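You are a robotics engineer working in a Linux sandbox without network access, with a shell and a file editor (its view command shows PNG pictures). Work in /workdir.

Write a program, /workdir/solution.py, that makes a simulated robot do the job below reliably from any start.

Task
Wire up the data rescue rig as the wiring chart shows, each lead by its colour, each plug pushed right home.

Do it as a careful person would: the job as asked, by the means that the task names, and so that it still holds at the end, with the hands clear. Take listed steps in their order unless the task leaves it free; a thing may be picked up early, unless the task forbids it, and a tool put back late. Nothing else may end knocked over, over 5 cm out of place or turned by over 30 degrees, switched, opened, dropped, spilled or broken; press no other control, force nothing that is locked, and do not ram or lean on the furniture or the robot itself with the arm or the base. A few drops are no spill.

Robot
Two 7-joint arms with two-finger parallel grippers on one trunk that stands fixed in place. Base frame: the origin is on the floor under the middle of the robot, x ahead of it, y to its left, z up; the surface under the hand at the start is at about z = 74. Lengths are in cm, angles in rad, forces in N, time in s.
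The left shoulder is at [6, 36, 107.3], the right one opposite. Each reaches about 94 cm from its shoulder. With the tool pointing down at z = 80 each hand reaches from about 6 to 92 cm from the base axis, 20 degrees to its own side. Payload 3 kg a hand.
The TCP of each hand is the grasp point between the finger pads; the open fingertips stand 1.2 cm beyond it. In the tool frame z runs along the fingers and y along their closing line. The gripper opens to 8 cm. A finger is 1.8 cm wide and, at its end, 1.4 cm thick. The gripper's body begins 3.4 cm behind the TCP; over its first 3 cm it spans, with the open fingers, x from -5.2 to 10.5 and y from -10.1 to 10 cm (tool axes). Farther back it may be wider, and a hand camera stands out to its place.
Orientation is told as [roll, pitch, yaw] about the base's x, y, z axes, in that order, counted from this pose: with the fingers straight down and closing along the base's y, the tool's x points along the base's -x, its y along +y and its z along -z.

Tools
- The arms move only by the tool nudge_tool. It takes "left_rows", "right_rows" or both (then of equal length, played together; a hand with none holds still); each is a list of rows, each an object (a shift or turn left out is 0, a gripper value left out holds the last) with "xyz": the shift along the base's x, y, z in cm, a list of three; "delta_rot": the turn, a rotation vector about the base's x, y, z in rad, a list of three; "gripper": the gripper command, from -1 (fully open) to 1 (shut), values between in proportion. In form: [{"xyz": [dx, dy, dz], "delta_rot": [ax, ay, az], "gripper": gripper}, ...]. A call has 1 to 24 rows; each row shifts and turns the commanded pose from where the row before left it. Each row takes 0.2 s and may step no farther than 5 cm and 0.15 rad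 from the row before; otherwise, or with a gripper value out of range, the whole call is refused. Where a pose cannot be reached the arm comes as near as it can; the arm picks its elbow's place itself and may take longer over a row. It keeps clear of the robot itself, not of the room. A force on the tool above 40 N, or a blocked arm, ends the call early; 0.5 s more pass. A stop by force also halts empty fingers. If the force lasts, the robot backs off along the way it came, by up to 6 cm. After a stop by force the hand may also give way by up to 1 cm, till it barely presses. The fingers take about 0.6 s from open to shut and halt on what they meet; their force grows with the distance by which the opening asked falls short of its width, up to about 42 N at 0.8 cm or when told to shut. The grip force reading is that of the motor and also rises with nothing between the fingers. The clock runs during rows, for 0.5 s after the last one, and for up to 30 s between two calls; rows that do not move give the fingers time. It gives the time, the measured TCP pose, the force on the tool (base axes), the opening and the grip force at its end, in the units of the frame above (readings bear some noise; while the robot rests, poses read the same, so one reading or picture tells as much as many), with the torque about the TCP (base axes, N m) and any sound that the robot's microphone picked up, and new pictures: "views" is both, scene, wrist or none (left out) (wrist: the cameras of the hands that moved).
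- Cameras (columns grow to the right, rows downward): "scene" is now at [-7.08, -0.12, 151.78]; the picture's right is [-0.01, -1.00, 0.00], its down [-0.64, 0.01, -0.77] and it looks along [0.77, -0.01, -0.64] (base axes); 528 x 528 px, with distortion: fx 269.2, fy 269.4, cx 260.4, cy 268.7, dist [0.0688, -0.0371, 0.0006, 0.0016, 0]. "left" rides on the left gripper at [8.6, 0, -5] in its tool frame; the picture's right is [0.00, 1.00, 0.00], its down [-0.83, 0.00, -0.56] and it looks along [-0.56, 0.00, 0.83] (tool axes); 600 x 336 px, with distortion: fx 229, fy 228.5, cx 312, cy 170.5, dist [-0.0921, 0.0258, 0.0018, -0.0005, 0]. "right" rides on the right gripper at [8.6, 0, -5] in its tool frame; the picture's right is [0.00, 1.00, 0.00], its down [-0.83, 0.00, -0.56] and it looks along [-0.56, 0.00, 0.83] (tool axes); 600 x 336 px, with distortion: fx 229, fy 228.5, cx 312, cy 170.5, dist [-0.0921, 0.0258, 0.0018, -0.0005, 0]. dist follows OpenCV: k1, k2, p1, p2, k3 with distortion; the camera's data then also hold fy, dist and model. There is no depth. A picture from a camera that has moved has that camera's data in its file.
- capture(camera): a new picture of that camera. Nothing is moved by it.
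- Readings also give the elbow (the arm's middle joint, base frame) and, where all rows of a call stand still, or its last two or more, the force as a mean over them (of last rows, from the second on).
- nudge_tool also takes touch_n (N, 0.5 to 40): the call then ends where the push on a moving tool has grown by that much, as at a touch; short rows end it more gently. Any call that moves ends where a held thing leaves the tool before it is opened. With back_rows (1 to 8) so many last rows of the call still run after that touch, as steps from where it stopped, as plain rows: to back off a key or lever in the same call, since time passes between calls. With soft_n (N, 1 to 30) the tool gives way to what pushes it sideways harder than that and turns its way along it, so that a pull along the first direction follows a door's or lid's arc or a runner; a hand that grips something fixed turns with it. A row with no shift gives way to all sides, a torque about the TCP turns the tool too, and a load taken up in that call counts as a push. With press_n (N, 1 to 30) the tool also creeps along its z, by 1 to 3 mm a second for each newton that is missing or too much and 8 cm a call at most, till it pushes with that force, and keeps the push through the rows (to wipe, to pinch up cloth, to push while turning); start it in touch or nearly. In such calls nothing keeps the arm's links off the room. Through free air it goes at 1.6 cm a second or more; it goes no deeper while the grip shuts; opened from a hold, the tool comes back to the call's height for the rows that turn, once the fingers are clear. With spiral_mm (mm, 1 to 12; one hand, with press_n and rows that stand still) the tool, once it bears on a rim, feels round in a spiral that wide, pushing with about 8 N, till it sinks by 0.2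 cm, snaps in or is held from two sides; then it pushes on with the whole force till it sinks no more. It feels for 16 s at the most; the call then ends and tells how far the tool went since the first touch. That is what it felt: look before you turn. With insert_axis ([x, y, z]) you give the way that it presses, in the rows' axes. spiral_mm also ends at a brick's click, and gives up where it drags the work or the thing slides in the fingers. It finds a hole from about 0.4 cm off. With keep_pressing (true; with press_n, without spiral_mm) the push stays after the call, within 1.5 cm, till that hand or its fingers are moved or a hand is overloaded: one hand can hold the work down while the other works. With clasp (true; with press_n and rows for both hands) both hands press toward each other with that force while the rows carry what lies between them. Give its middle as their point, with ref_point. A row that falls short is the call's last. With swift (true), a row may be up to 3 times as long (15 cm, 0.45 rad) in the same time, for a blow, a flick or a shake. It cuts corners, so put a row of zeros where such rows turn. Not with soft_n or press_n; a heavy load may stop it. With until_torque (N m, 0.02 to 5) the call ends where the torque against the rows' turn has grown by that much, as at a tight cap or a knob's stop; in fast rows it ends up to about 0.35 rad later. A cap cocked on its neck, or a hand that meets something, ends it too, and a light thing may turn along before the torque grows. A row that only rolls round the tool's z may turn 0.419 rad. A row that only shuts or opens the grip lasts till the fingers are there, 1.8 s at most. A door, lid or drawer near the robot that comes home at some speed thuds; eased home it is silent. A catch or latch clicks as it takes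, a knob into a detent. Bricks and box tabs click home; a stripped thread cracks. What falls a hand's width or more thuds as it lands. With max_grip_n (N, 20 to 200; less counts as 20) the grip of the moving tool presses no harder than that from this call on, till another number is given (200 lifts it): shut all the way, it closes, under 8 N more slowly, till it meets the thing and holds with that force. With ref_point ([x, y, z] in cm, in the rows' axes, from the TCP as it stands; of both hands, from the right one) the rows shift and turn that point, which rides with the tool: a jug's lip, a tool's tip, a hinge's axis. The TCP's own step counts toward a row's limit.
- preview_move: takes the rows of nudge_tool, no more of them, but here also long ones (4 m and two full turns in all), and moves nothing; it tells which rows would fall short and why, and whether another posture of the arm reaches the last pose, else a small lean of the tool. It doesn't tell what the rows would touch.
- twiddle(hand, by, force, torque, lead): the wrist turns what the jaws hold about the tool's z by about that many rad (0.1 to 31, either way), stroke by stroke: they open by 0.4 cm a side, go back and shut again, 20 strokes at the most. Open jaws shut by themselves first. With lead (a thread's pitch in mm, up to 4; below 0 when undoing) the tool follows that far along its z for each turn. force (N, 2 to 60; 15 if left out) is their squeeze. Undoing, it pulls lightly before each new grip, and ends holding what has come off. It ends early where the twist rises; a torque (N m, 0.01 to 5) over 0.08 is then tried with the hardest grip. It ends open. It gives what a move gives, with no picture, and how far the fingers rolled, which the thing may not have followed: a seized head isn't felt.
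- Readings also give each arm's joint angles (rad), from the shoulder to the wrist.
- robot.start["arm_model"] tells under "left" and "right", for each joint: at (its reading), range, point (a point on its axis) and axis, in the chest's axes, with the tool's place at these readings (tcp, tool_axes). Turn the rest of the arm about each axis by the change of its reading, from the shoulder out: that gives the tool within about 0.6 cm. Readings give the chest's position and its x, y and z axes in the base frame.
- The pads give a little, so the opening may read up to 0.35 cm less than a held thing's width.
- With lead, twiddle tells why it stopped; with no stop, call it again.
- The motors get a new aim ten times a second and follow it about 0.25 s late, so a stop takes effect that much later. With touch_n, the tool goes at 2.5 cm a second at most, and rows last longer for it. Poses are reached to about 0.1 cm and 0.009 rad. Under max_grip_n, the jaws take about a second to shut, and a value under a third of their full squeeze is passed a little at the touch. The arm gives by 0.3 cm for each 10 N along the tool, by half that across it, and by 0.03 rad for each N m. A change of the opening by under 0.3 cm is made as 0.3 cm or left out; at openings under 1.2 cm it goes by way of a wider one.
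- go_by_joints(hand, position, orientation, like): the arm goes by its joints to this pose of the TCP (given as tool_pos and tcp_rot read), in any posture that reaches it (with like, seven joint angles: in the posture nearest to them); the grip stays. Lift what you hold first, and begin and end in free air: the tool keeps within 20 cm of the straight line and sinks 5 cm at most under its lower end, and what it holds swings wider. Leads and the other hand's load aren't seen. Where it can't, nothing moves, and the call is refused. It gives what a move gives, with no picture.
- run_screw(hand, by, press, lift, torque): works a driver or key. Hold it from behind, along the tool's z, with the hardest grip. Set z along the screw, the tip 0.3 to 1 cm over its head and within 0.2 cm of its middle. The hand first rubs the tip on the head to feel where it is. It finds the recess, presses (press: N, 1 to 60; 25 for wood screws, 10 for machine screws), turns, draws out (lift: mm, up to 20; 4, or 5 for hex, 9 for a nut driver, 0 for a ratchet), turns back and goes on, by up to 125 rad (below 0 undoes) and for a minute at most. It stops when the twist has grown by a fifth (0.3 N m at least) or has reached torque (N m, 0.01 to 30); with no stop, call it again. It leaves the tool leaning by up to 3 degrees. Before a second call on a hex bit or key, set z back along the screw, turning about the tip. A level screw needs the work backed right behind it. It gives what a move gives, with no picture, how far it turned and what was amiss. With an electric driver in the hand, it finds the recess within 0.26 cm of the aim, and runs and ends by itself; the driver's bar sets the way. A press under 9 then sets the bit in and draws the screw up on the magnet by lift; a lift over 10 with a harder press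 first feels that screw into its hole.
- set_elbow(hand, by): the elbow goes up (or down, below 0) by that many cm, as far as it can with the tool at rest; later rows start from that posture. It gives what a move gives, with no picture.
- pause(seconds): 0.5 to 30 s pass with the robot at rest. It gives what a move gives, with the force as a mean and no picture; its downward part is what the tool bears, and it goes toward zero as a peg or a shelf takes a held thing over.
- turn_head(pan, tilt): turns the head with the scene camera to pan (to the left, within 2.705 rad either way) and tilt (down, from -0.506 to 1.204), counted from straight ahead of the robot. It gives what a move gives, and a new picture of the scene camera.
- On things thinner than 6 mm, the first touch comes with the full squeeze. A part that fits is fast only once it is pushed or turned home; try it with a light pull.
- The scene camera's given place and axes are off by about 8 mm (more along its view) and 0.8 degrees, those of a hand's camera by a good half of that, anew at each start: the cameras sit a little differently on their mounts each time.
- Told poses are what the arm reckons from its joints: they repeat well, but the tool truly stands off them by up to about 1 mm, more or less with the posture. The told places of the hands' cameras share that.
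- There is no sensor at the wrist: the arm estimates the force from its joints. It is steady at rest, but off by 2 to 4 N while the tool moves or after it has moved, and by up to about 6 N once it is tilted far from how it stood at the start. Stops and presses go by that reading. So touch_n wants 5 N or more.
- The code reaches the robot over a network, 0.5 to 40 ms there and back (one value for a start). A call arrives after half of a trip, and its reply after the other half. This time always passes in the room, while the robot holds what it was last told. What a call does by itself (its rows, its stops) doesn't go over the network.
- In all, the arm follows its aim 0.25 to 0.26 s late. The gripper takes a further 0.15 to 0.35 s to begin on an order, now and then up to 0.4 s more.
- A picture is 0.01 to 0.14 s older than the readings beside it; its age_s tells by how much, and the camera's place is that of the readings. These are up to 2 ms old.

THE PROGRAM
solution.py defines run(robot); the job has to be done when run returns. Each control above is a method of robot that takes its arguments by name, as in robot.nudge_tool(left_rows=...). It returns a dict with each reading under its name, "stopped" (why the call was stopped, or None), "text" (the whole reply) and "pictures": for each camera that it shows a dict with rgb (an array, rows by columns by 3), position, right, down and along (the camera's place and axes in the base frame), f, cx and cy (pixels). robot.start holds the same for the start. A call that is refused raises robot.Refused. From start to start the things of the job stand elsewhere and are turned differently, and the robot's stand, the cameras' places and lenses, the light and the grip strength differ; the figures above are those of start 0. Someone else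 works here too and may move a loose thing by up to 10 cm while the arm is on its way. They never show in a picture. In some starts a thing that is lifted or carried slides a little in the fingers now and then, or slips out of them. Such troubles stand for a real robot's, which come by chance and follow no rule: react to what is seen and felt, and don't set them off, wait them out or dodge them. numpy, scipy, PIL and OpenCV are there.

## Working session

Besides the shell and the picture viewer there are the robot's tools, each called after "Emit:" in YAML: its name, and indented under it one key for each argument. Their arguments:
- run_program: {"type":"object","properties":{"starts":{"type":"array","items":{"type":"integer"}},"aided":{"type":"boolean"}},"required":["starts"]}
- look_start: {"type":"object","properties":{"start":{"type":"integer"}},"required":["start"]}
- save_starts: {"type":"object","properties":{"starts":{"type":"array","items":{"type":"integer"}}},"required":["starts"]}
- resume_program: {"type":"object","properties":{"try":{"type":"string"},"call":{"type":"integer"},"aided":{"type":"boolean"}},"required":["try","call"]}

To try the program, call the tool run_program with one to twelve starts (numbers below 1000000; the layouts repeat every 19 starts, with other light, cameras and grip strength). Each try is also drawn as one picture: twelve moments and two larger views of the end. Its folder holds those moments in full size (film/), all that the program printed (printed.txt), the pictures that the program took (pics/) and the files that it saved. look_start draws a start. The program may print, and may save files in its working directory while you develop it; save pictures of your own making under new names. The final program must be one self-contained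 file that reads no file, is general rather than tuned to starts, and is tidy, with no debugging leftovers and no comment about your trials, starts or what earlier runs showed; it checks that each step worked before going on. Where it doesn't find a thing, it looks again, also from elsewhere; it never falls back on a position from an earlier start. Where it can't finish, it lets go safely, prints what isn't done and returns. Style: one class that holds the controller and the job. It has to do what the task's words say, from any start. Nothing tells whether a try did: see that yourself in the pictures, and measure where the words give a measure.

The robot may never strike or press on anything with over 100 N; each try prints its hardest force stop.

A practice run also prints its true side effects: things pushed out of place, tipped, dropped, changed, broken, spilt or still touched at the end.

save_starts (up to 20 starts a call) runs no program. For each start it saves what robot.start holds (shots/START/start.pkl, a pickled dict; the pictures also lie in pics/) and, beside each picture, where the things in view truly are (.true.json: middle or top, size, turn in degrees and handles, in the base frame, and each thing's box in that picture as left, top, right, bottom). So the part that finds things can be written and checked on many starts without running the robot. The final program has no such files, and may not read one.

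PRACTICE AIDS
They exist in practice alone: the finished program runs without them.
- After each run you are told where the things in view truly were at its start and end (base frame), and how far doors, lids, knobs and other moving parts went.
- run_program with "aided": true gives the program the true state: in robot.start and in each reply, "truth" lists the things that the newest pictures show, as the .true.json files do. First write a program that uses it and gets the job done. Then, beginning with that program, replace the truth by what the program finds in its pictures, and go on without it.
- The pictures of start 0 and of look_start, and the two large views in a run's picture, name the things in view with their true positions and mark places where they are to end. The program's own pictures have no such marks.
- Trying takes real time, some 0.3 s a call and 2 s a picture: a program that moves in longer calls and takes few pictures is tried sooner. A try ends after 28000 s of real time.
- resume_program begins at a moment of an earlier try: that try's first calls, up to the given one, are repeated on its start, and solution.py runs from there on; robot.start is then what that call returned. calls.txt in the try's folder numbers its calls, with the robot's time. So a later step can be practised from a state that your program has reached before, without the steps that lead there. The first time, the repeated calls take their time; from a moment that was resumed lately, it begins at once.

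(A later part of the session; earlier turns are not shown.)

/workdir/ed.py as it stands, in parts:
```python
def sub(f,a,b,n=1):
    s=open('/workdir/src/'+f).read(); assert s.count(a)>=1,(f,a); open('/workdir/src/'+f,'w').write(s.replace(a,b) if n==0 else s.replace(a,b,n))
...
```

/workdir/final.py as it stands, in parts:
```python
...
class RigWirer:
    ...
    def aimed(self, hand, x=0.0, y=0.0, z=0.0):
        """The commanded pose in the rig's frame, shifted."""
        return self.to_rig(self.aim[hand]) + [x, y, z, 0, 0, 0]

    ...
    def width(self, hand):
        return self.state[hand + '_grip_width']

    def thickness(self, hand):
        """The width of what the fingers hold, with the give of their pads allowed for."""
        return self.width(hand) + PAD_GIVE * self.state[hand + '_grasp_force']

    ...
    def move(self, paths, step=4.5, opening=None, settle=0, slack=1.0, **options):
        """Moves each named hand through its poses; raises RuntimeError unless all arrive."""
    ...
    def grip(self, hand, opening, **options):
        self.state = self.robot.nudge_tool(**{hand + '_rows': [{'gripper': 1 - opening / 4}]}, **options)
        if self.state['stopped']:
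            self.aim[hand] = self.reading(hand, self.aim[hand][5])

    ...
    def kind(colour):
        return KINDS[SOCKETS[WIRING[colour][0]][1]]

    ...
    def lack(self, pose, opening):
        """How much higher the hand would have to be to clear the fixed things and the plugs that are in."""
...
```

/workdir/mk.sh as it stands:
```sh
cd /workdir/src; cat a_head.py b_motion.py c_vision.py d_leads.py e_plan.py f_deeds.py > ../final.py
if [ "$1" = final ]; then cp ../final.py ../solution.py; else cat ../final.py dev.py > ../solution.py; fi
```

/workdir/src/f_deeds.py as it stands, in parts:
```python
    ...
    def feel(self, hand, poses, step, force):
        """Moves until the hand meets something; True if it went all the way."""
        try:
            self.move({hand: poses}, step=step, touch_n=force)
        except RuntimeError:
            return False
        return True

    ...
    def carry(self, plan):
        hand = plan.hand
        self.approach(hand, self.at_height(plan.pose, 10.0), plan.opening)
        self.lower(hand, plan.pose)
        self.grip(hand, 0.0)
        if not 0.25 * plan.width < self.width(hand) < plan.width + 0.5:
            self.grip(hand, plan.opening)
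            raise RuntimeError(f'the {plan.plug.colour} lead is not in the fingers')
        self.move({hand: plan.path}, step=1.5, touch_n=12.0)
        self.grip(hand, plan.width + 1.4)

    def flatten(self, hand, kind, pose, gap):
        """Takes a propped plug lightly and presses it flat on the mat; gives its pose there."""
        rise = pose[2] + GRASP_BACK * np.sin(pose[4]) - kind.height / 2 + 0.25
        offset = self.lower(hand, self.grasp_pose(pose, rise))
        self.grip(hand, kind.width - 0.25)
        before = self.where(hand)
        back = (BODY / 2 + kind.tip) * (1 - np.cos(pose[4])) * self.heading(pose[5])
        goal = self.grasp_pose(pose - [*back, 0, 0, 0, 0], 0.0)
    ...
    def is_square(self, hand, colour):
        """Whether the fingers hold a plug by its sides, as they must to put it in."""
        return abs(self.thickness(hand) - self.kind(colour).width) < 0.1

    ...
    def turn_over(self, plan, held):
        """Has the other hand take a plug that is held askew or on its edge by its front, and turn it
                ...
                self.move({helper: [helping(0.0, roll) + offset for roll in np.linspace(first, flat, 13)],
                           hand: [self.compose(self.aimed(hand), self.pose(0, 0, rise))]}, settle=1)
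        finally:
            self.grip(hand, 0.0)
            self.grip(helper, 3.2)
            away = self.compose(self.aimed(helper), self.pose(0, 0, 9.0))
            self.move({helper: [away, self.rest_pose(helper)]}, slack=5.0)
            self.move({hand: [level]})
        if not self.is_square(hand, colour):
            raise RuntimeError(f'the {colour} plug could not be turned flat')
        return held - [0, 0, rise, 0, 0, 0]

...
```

```bash
cd /workdir && cat src/d_leads.py; cat ed.py; cat mkres2.py
```

```text
    # ---------------------------------------------------------------- the leads

    @staticmethod
    def kind(colour):
        return KINDS[SOCKETS[WIRING[colour][0]][1]]

    def overlook(self, y, back=0.0):
        """The pose from which a hand's camera sees the mat and the sockets round this y."""
        return self.pose(-7.5 - back, y, TRAVEL_Z, tilt=-25)

    def survey(self, shift=0.0):
        """Looks down on the whole mat and finds the cords and the loose plugs."""
        self.views = []
        stations = [(30.0, -10.0), (10.0, -30.0)]
        if abs(self.aimed('left')[1]) < abs(self.aimed('right')[1]):
            stations.reverse()
        for pair in stations:
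            paths = {hand: [self.overlook(y + shift, abs(shift))] for hand, y in zip(SIDE, pair)}
            self.move(paths, opening=8.0, settle=1)
            self.views += [self.look(hand) for hand in SIDE]
        self.chart_mat()

    def chart_mat(self):
        """Makes a map of the mat from the views: 0 where it is bare, else the number of the lead."""
        x, y = np.meshgrid(np.arange(*MAP_X, MAP_CELL), np.arange(*MAP_Y, MAP_CELL), indexing='ij')
        cells = np.stack([x, y, np.full_like(x, CORD / 2)], -1)
        nearest = np.argmin([abs(y[0] - view.origin[1]) for view in self.views], 0)
        self.labels = np.zeros(x.shape, np.uint8)
        for index, view in enumerate(self.views):
            band = cells[:, nearest == index]
            if view.hand not in self.mat:
                self.mat[view.hand] = np.median(self.sample(view, self.chroma(view.rgb), band[80:220]), (0, 1))
            shares = np.stack(list(self.shares(view).values()), -1)
            for low, high, top, _ in DEVICES:
                corners = [(a, b, c) for a in (-0.1, DEVICE_DEPTH + 0.3) for c in (0, top + 0.3)
                           for b in np.linspace(low - 0.3, high + 0.3, 4)]
                cv2.fillConvexPoly(shares, cv2.convexHull(self.project(view, corners).round().astype(np.int32)), 0)
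            shares = self.sample(view, shares, band)
            self.labels[:, nearest == index] = np.where(shares.max(2) > 0.42, shares.argmax(2) + 1, 0)
        self.labels[(x > 0) & (abs(y) < DEVICES[0][1])] = 0
        self.check_seats()
        for socket, seat in self.seated.items():
            seat.cord = self.trace(seat.colour, self.shadow((-BODY - RELIEF, SOCKETS[socket][0], SOCKET_Z)), np.pi)
            seat.arch = self.arch(seat.cord)
        self.plugs = [plug for colour in WIRING for plug in self.find_plugs(colour)]

    def views_near(self, y):
        return sorted(self.views, key=lambda view: abs(view.origin[1] - y))

    def view_over(self, y):
        return self.views_near(y)[0]

    def shadow(self, point):
        """Where a point that stands off the bench shows on the map."""
        eye = self.view_over(point[1]).origin
        return (eye + (point - eye) * (eye[2] - CORD / 2) / (eye[2] - point[2]))[:2]

    def arch(self, cord):
        """The true course of the raised part of a cord that was followed on the map from a socket."""
        points = []
        for point, length in zip(cord, np.arange(0, ARCH[0][-1], 0.5)):
            eye, z = self.view_over(point[1]).origin, np.interp(length, *ARCH)
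            points.append([*(eye[:2] + (point - eye[:2]) * (eye[2] - z) / (eye[2] - CORD / 2)), z])
        return np.reshape(points, (-1, 3))

    @staticmethod
    def number(colour):
        return list(CHROMA).index(colour) + 1

    def cells(self, points):
        cells = np.round((np.asarray(points) - [MAP_X[0], MAP_Y[0]]) / MAP_CELL).astype(int)
        cells = np.clip(cells, 0, np.array(self.labels.shape) - 1)
        return cells[..., 0], cells[..., 1]

    def labels_at(self, points):
        return self.labels[self.cells(points)]

    def patch(self, point, yaw, along, across, step=0.15):
        """Points that fill a rectangle laid out from a point, along a heading and across it."""
        a, b = np.meshgrid(*[np.linspace(low, high, int((high - low) / step) + 2) for low, high in (along, across)])
        return point + a.reshape(-1, 1) * self.heading(yaw) + b.reshape(-1, 1) * self.heading(yaw + np.pi / 2)

    def find_plugs(self, colour):
        """The loose plugs of a lead: thick ends on the map that a plug's outline fits."""
        kind, own = self.kind(colour), self.labels == self.number(colour)
        likeness = np.where(own, 1.0, 0.5 * (self.labels > 0)).astype(np.float32)
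        likeness = cv2.copyMakeBorder(likeness, 50, 50, 50, 50, cv2.BORDER_CONSTANT)
        u, v = np.mgrid[-35:36, -35:36] * MAP_CELL
        yaws, kernels = np.radians(np.arange(-180, 180, 10)), []
        for yaw in yaws:
            along, across = u * np.cos(yaw) + v * np.sin(yaw), abs(v * np.cos(yaw) - u * np.sin(yaw))
            gap = np.maximum(abs(along) - BODY / 2, across - kind.width / 2)
            tail = (abs(abs(along) - 2.3) < 0.6) & (across < 0.25)
            parts = [(gap < 0, 1.0), ((gap > 0.45) & (gap < 0.9) & (across > 0.6), -1.0),
                     (tail & (along < 0), 0.25), (tail & (along > 0), -0.25)]
            kernels.append(sum(weight * part / part.sum() for part, weight in parts).astype(np.float32))
        thickness, plugs = cv2.GaussianBlur(own.astype(np.float32), (0, 0), 4.5), []
        for socket in set(WIRING[colour]) & set(self.seated):
            line, column = self.cells(self.shadow((-BODY, SOCKETS[socket][0], SOCKET_Z)))
            cv2.circle(thickness, (int(column), int(line)), 26, 0, -1)
        for _ in range(5):
            line, column = np.unravel_index(thickness.argmax(), thickness.shape)
            if thickness[line, column] < 0.52:
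                break
            scores = np.array([cv2.matchTemplate(likeness[line:line + 101, column:column + 101], kernel, cv2.TM_CCORR)
                               for kernel in kernels])
            turn, down, right = np.unravel_index(scores.argmax(), scores.shape)
            line, column = line + down - 15, column + right - 15
            cv2.circle(thickness, (int(column), int(line)), 24, 0, -1)
            point = np.array([MAP_X[0] + line * MAP_CELL, MAP_Y[0] + column * MAP_CELL, CORD / 2])
            view = self.view_over(point[1])
            point += (view.origin - point) * (kind.height - CORD) / 2 / view.origin[2]
            if scores.max() > 0.7:
                pose, misfit = self.fit_lying(view, colour, np.r_[point, 0, 0, yaws[turn]])
                plugs.append(Record(colour=colour, pose=pose, misfit=misfit, score=scores.max(), cord=None))
        found = []
        for plug in sorted(plugs, key=lambda plug: -plug.score):
            if plug.misfit < 0.3 and all(np.linalg.norm((plug.pose - other.pose)[:2]) > 1.1 for other in found):
                found.append(plug)
        for plug in found:
            reverse = Record(colour=colour, pose=plug.pose + [0, 0, 0, 0, 0, np.pi], cord=None)
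            if len(self.cord_of(plug)) < 8 and len(self.cord_of(reverse)) > 24:
                plug.pose, plug.cord = reverse.pose, reverse.cord
        return found[:len(set(WIRING[colour]) - set(self.seated))]

    def fit_plug(self, view, colour, guess, spread):
        """Fits a plug's outline to its colour in a view. spread tells how far each part of the pose
        may be off. Gives the pose and the share of the outline that does not fit."""
        kind, shares, spread = self.kind(colour), self.shares(view), np.array(spread, float)
        signs = np.stack(np.meshgrid(*[(-0.5, 0.5)] * 3), -1).reshape(-1, 3)
        body = signs * (np.array([BODY, kind.width, kind.height]) - 2 * ROUNDING)
        relief = signs * (np.array([RELIEF + 0.4, 0.7, 0.6]) - 2 * ROUNDING) - ((BODY + RELIEF) / 2 - 0.2, 0, 0)
        cord = signs * (1.3, 0.8, 0.8) - (BODY / 2 + RELIEF + 0.7, 0, 0)
        scale = view.picture['f'] / max((guess[:3] - view.origin) @ view.axes[2], 1.0)
        others = np.max([share for name, share in shares.items() if name != colour], 0)
        others = cv2.dilate(others, np.ones((3, 3), np.uint8))
        full = np.clip(cv2.dilate(shares[colour], np.ones((5, 5), np.uint8)), 0.45, 0.85)
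        free = spread > 0

        def distance(corners, pose, pixels):
            outline = self.project(view, pose[:3] + corners @ self.axes(pose).T)
            outline = outline[cv2.convexHull(outline.astype(np.float32), returnPoints=False)[:, 0]]
            normals = (np.roll(outline, -1, 0) - outline) @ [[0, -1], [1, 0]]
            normals /= np.linalg.norm(normals, axis=1, keepdims=True) + 1e-9
            return (pixels @ normals.T - (outline * normals).sum(1)).max(1) / scale - ROUNDING

        def errors(values, pixels, seen, soft):
            pose = guess.copy()
            pose[free] += values * spread[free]
            gap = np.minimum(distance(body, pose, pixels), distance(relief, pose, pixels))
            return np.r_[0.5 - 0.5 * np.tanh(gap / soft) - seen, 0.3 * values]

        stride, half = max(int(scale / 14), 1), int(4.2 * scale)
        box = np.stack(np.meshgrid(*[np.arange(-half, half + 1, stride)] * 2), -1).reshape(-1, 2)
        box += self.project(view, guess[:3]).round().astype(int)
        box = box[self.inside(view, box)]
        pose, values = guess.copy(), np.zeros(free.sum())
        for margin, soft in ((0.9, 0.2), (0.4, 0.03 + 0.8 / scale)):
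            gap = distance(body, pose, box)
            keep = (gap < margin) & (others[box[:, 1], box[:, 0]] < 0.4)
            keep &= (gap < 0) | (distance(cord, pose, box) > 0)
            pixels, core = box[keep], gap[keep] < 0
            if core.sum() < max(20, 0.3 * (gap < 0).sum()):
                return pose, 1.0
            share = shares[colour][pixels[:, 1], pixels[:, 0]]
            light = view.rgb[pixels[:, 1], pixels[:, 0]].max(1)
            share = share * np.minimum(light / (0.45 * np.median(light[core]) + 1), 1) ** 2
            seen = np.clip(2 * share / full[pixels[:, 1], pixels[:, 0]] - 0.5, 0, 1)
            fit = least_squares(errors, values, args=(pixels, seen, soft), max_nfev=25)
            values = fit.x
            pose[free] = guess[free] + values * spread[free]
        if seen[distance(body, pose, pixels) < 0].sum() < 0.3 * core.sum():
            return pose, 1.0
        return pose, np.abs(fit.fun[:len(seen)]).sum() / core.sum()

    def fit_lying(self, view, colour, guess):
        """Fits a plug that lies on the mat: flat, or else twisted up on its edge by its cord."""
        kind, spread = self.kind(colour), (1, 1, 0, 0, 0, 0.5)
        flat = self.fit_plug(view, colour, guess, spread)
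        if flat[1] < 0.2 or kind.width == kind.height:
            return flat
        on_edge = self.fit_plug(view, colour, np.r_[guess[:2], kind.width / 2, np.pi / 2, guess[4:]], spread)
        return on_edge if on_edge[1] < 0.7 * flat[1] else flat

    def fit_pitch(self, view, colour, flat):
        """A plug's pose from a view that took it for flat: its cord may prop it up on its tip,
        which shows in the views of the survey."""
        kind, options = self.kind(colour), []
        others = self.views_near(flat[1])[:2]
        for pitch in np.radians([0, 16, 22, 28, 35, 43]):
            z = max(kind.height / 2 * np.cos(pitch), 0.25 * np.cos(pitch) + (BODY / 2 + kind.tip) * np.sin(pitch))
            middle = view.origin + (flat[:3] - view.origin) * (view.origin[2] - z) / (view.origin[2] - flat[2])
            pose = np.r_[middle, 0, pitch, flat[5]]
            misfit = sum(self.fit_plug(other, colour, pose, (0.3, 0.3, 0, 0, 0, 0))[1] for other in others)
            options.append((misfit + 0.08 * (pitch > 0), pose))
        return min(options, key=lambda option: option[0])[1]

    def trace(self, colour, start, yaw=None):
        """The cord from a point on it to its far end, as points 0.5 cm apart: the longest smooth
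        way along its colour that sets out with about this heading and does not double back."""
        own = self.labels == self.number(colour)
        away = cv2.distanceTransform((~own).astype(np.uint8), cv2.DIST_L2, 3) * MAP_CELL
        gain = np.minimum(cv2.GaussianBlur(own.astype(np.float32), (0, 0), 2.0) / 0.6, 1.0) - np.minimum(away, 0.8)
        gain = np.where(own | (self.labels == 0), gain, np.maximum(gain, 0.0))
        gain[0], gain[-1], gain[:, 0], gain[:, -1] = -0.1, -0.8, -0.8, -0.8
        gain[self.cells(self.patch((0, 0), 0, (0, 1.5), (-DEVICES[0][1], DEVICES[0][1]), 0.09))] = -0.1
        yaws = np.radians(np.arange(0, 360, 10.0))
        if yaw is not None:
            yaws = yaw + np.radians(np.arange(-30, 31, 10.0))
            gain[self.cells(self.patch(start, yaw, (-4.0, 0.0), (-1.0, 1.0), 0.05))] = -0.2
        turns = np.radians([-125, -70, -34, -18, -7, 0, 7, 18, 34, 70, 125])
        bending = np.minimum(5.0 * turns ** 2, 2.0 * abs(turns) ** 0.5)
        paths, scores, best = np.tile(start, (len(yaws), 1, 1)), np.zeros(len(yaws)), (3.0, np.zeros((0, 2)))
        for _ in range(int(2 * LEAD_LENGTH[colour])):
            parents, yaws = np.repeat(np.arange(len(yaws)), len(turns)), (yaws[:, None] + turns).ravel()
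            points = paths[parents, -1] + 0.5 * self.heading(yaws).T
            ends = points.reshape(len(paths), len(turns), 1, 2)
            gaps = [(paths[:, None, :-1, k] - ends[..., k]) ** 2 for k in (0, 1)]
            again = (gaps[0] + gaps[1] < 0.5).any(2).ravel()
            gains = gain[self.cells(points)]
            scores = (scores[:, None] - bending).ravel() + np.where(again, np.minimum(gains, -0.2), gains)
            order = np.argsort(-scores)
            states = np.round(np.c_[points, self.wrapped(yaws)][order] / 0.35) @ [1e6, 1e3, 1]
            keep = order[np.sort(np.unique(states, return_index=True)[1])[:200]]
            paths = np.concatenate([paths[parents[keep]], points[keep, None]], 1)
            yaws, scores = yaws[keep], scores[keep]
            if scores[0] > best[0]:
                best = scores[0], paths[0]
            elif scores[0] < best[0] - 8.0:
                break
        return best[1]

    def cord_of(self, plug):
        if plug.cord is None:
            rear = plug.pose[:2] - (BODY / 2 + RELIEF) * self.heading(plug.pose[5])
            plug.cord = self.trace(plug.colour, rear, plug.pose[5] + np.pi)
        return plug.cord

    def covers(self, plug):
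        """Where a plug's cord lies under another lead, as pairs of y and that lead's colour: there the
        other one shows on it, or on both sides of a gap in it."""
        cord, own, found = self.cord_of(plug), self.number(plug.colour), set()
        for start, end in zip(cord, cord[1:]):
            yaw = np.arctan2(*(end - start)[::-1])
            for point in np.linspace(start, end, 7):
                over = {self.labels_at(point)}
                if own not in over and own not in self.labels_at(
                        self.patch(point, yaw, (-0.12, 0.12), (-0.15, 0.15), 0.1)):
                    left, right = (set(self.labels_at(self.patch(point, yaw, (-0.9, 0.9), span)))
                                   for span in ((0.3, 0.7), (-0.7, -0.3)))
                    over |= left & right
                found |= {(round(point[1]), list(CHROMA)[label - 1]) for label in over - {0, own}}
        return sorted(found)

    def hidden_plug(self, colour):
        """A stand-in for a plug that is not seen: the far end of its cord, if that can be followed."""
        known = [self.cord_of(plug) for plug in self.plugs if plug.colour == colour]
        known += [seat.cord for seat in self.seated.values() if seat.colour == colour]
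        cells = np.argwhere(self.labels == self.number(colour)) * MAP_CELL + [MAP_X[0], MAP_Y[0]]
        if not known and len(cells):
            half = self.trace(colour, cells[len(cells) // 2])
            known = [self.trace(colour, half[-1])] if len(half) else []
        cord = known[0][::-1] if known else ()
        if len(cord) < 24:
            return None
        way = cord[0] - cord[6]
        pose = np.r_[cord[2], 0.6, 0, 0, np.arctan2(way[1], way[0])]
        return Record(colour=colour, pose=pose, misfit=1.0, cord=cord[6:])

    def home_pose(self, socket):
        return self.pose(-BODY / 2, SOCKETS[socket][0], SOCKET_Z)

    def fit_seated(self, colour, socket):
        """How far a plug in a socket is off its home pose, and the misfit of its outline. One that
        the survey does not show well is looked at again from straight above."""
        home, spread = self.home_pose(socket), (0.5, 0.1, 0, 0, 0, 0.03)
        pose, misfit = self.fit_plug(self.view_over(home[1]), colour, home, spread)
        if misfit > 0.33:
            hand = 'left' if home[1] + self.rig[1] > 0 else 'right'
            self.approach(hand, self.overlook(home[1]), 8.0, settle=1)
            pose, misfit = self.fit_plug(self.look(hand), colour, home, spread)
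        return pose - home, misfit

    def check_seats(self):
        """Notes for each plug that was put in whether it is home, has crept out or is gone."""
        for socket, seat in list(self.seated.items()):
            error, misfit = self.fit_seated(seat.colour, socket)
            seat.out, seat.aside = -error[0], error[1]
            if misfit > 0.5 or seat.out > 1.2:
                del self.seated[socket]
                continue
            if seat.first is None:
                seat.first = seat.out
            seat.loose = seat.out > min(0.27, seat.first + 0.15) or abs(error[5]) > 0.1 or not seat.snapped

def sub(f,a,b,n=1):
    s=open('/workdir/src/'+f).read(); assert s.count(a)>=1,(f,a); open('/workdir/src/'+f,'w').write(s.replace(a,b) if n==0 else s.replace(a,b,n))
def cut(f,a,b,new):
    s=open('/workdir/src/'+f).read(); i=s.index(a); j=s.index(b,i) if b else len(s); open('/workdir/src/'+f,'w').write(s[:i]+new+s[j:])
# mkres2.py ncycles RUN:CYCLE ... : one solution.py for several resumes, told apart by the clock
import sys,pickle
n=int(sys.argv[1]); states={}
for a in sys.argv[2:]:
    run,c=a.split(':'); c=int(c)
    d=pickle.load(open(f'runs/{run}/dev.pkl','rb')); cy=d['cycles'][c]
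    t=[float(l.split()[3]) for l in open(f'runs/{run}/log.txt') if l.startswith(f'CYCLE {c} ')][0]
    call=[l.split() for l in open(f'runs/{run}/calls.txt') if float(l.split()[1])<t+0.1][-1]
    print(run,c,call)
    states[t]=(d['rig'].tolist(),{k:v.tolist() for k,v in d['mount'].items()},{k:v.tolist() for k,v in d['mat'].items()},{k:v.colour for k,v in cy['seated'].items()})
extra=f'''
def _cal(s):
    S={states}
    rig,mount,mat,seated=S[min(S,key=lambda t:abs(t-s.state['time']))]
    s.rig=np.array(rig); s.mount={{k:np.array(v) for k,v in mount.items()}}; s.mat={{k:np.array(v,np.float32) for k,v in mat.items()}}
    s.seated={{k:Record(colour=v,snapped=True,first=None,pushes=0,pressed=False,loose=False) for k,v in seated.items()}}
    return True
Dev.calibrate=_cal
_st=Dev.step
Dev.step=lambda s: s.cyc<{n} and _st(s)
'''
open('solution.py','w').write(open('final.py').read()+open('src/dev.py').read()+extra)
```

```bash
cd /workdir && cat > e1.py <<'EOF'
from ed import *
sub('f_deeds.py', """        self.move({hand: plan.path}, step=1.5, touch_n=12.0)
        self.grip(hand, plan.width + 1.4)
""", """        self.move({hand: plan.path}, step=1.5, touch_n=12.0)
        self.grip(hand, plan.width + 1.4)
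        self.shed(hand, (plan.path[1] - plan.path[-1])[:2])

    def shed(self, hand, back):
        \"\"\"Backs the opened fingers away from any cord that they have pushed along, so as not to lift it.\"\"\"
        clear = self.aimed(hand, *(back * 3.5 / max(np.linalg.norm(back), 3.5)), 1.8)
        if self.lack(clear, self.width(hand)) <= 0:
            self.feel(hand, [self.aimed(hand, z=1.8), clear], 1.5, 10.0)
""")
sub('f_deeds.py', """        if not self.is_square(hand, colour):
            held = self.turn_over(plan, held)
""", """        if self.thickness(hand) < self.kind(colour).height - 0.2:
            raise RuntimeError(f'the {colour} plug has slipped')
        if not self.is_square(hand, colour):
            held = self.turn_over(plan, held)
""")
EOF
python3 e1.py && bash mk.sh && python3 -c "import ast;ast.parse(open('solution.py').read())" && ls runs | tail -20
```

```text
051_start127
051_start132
051_start135
051_start150
051_start153
051_start156
052_start1000
052_start1001
052_start1002
052_start1003
052_start1004
052_start1005
052_start1006
052_start1007
052_start1008
052_start1009
052_start1010
052_start1011
053_start1011
054_start1011
```

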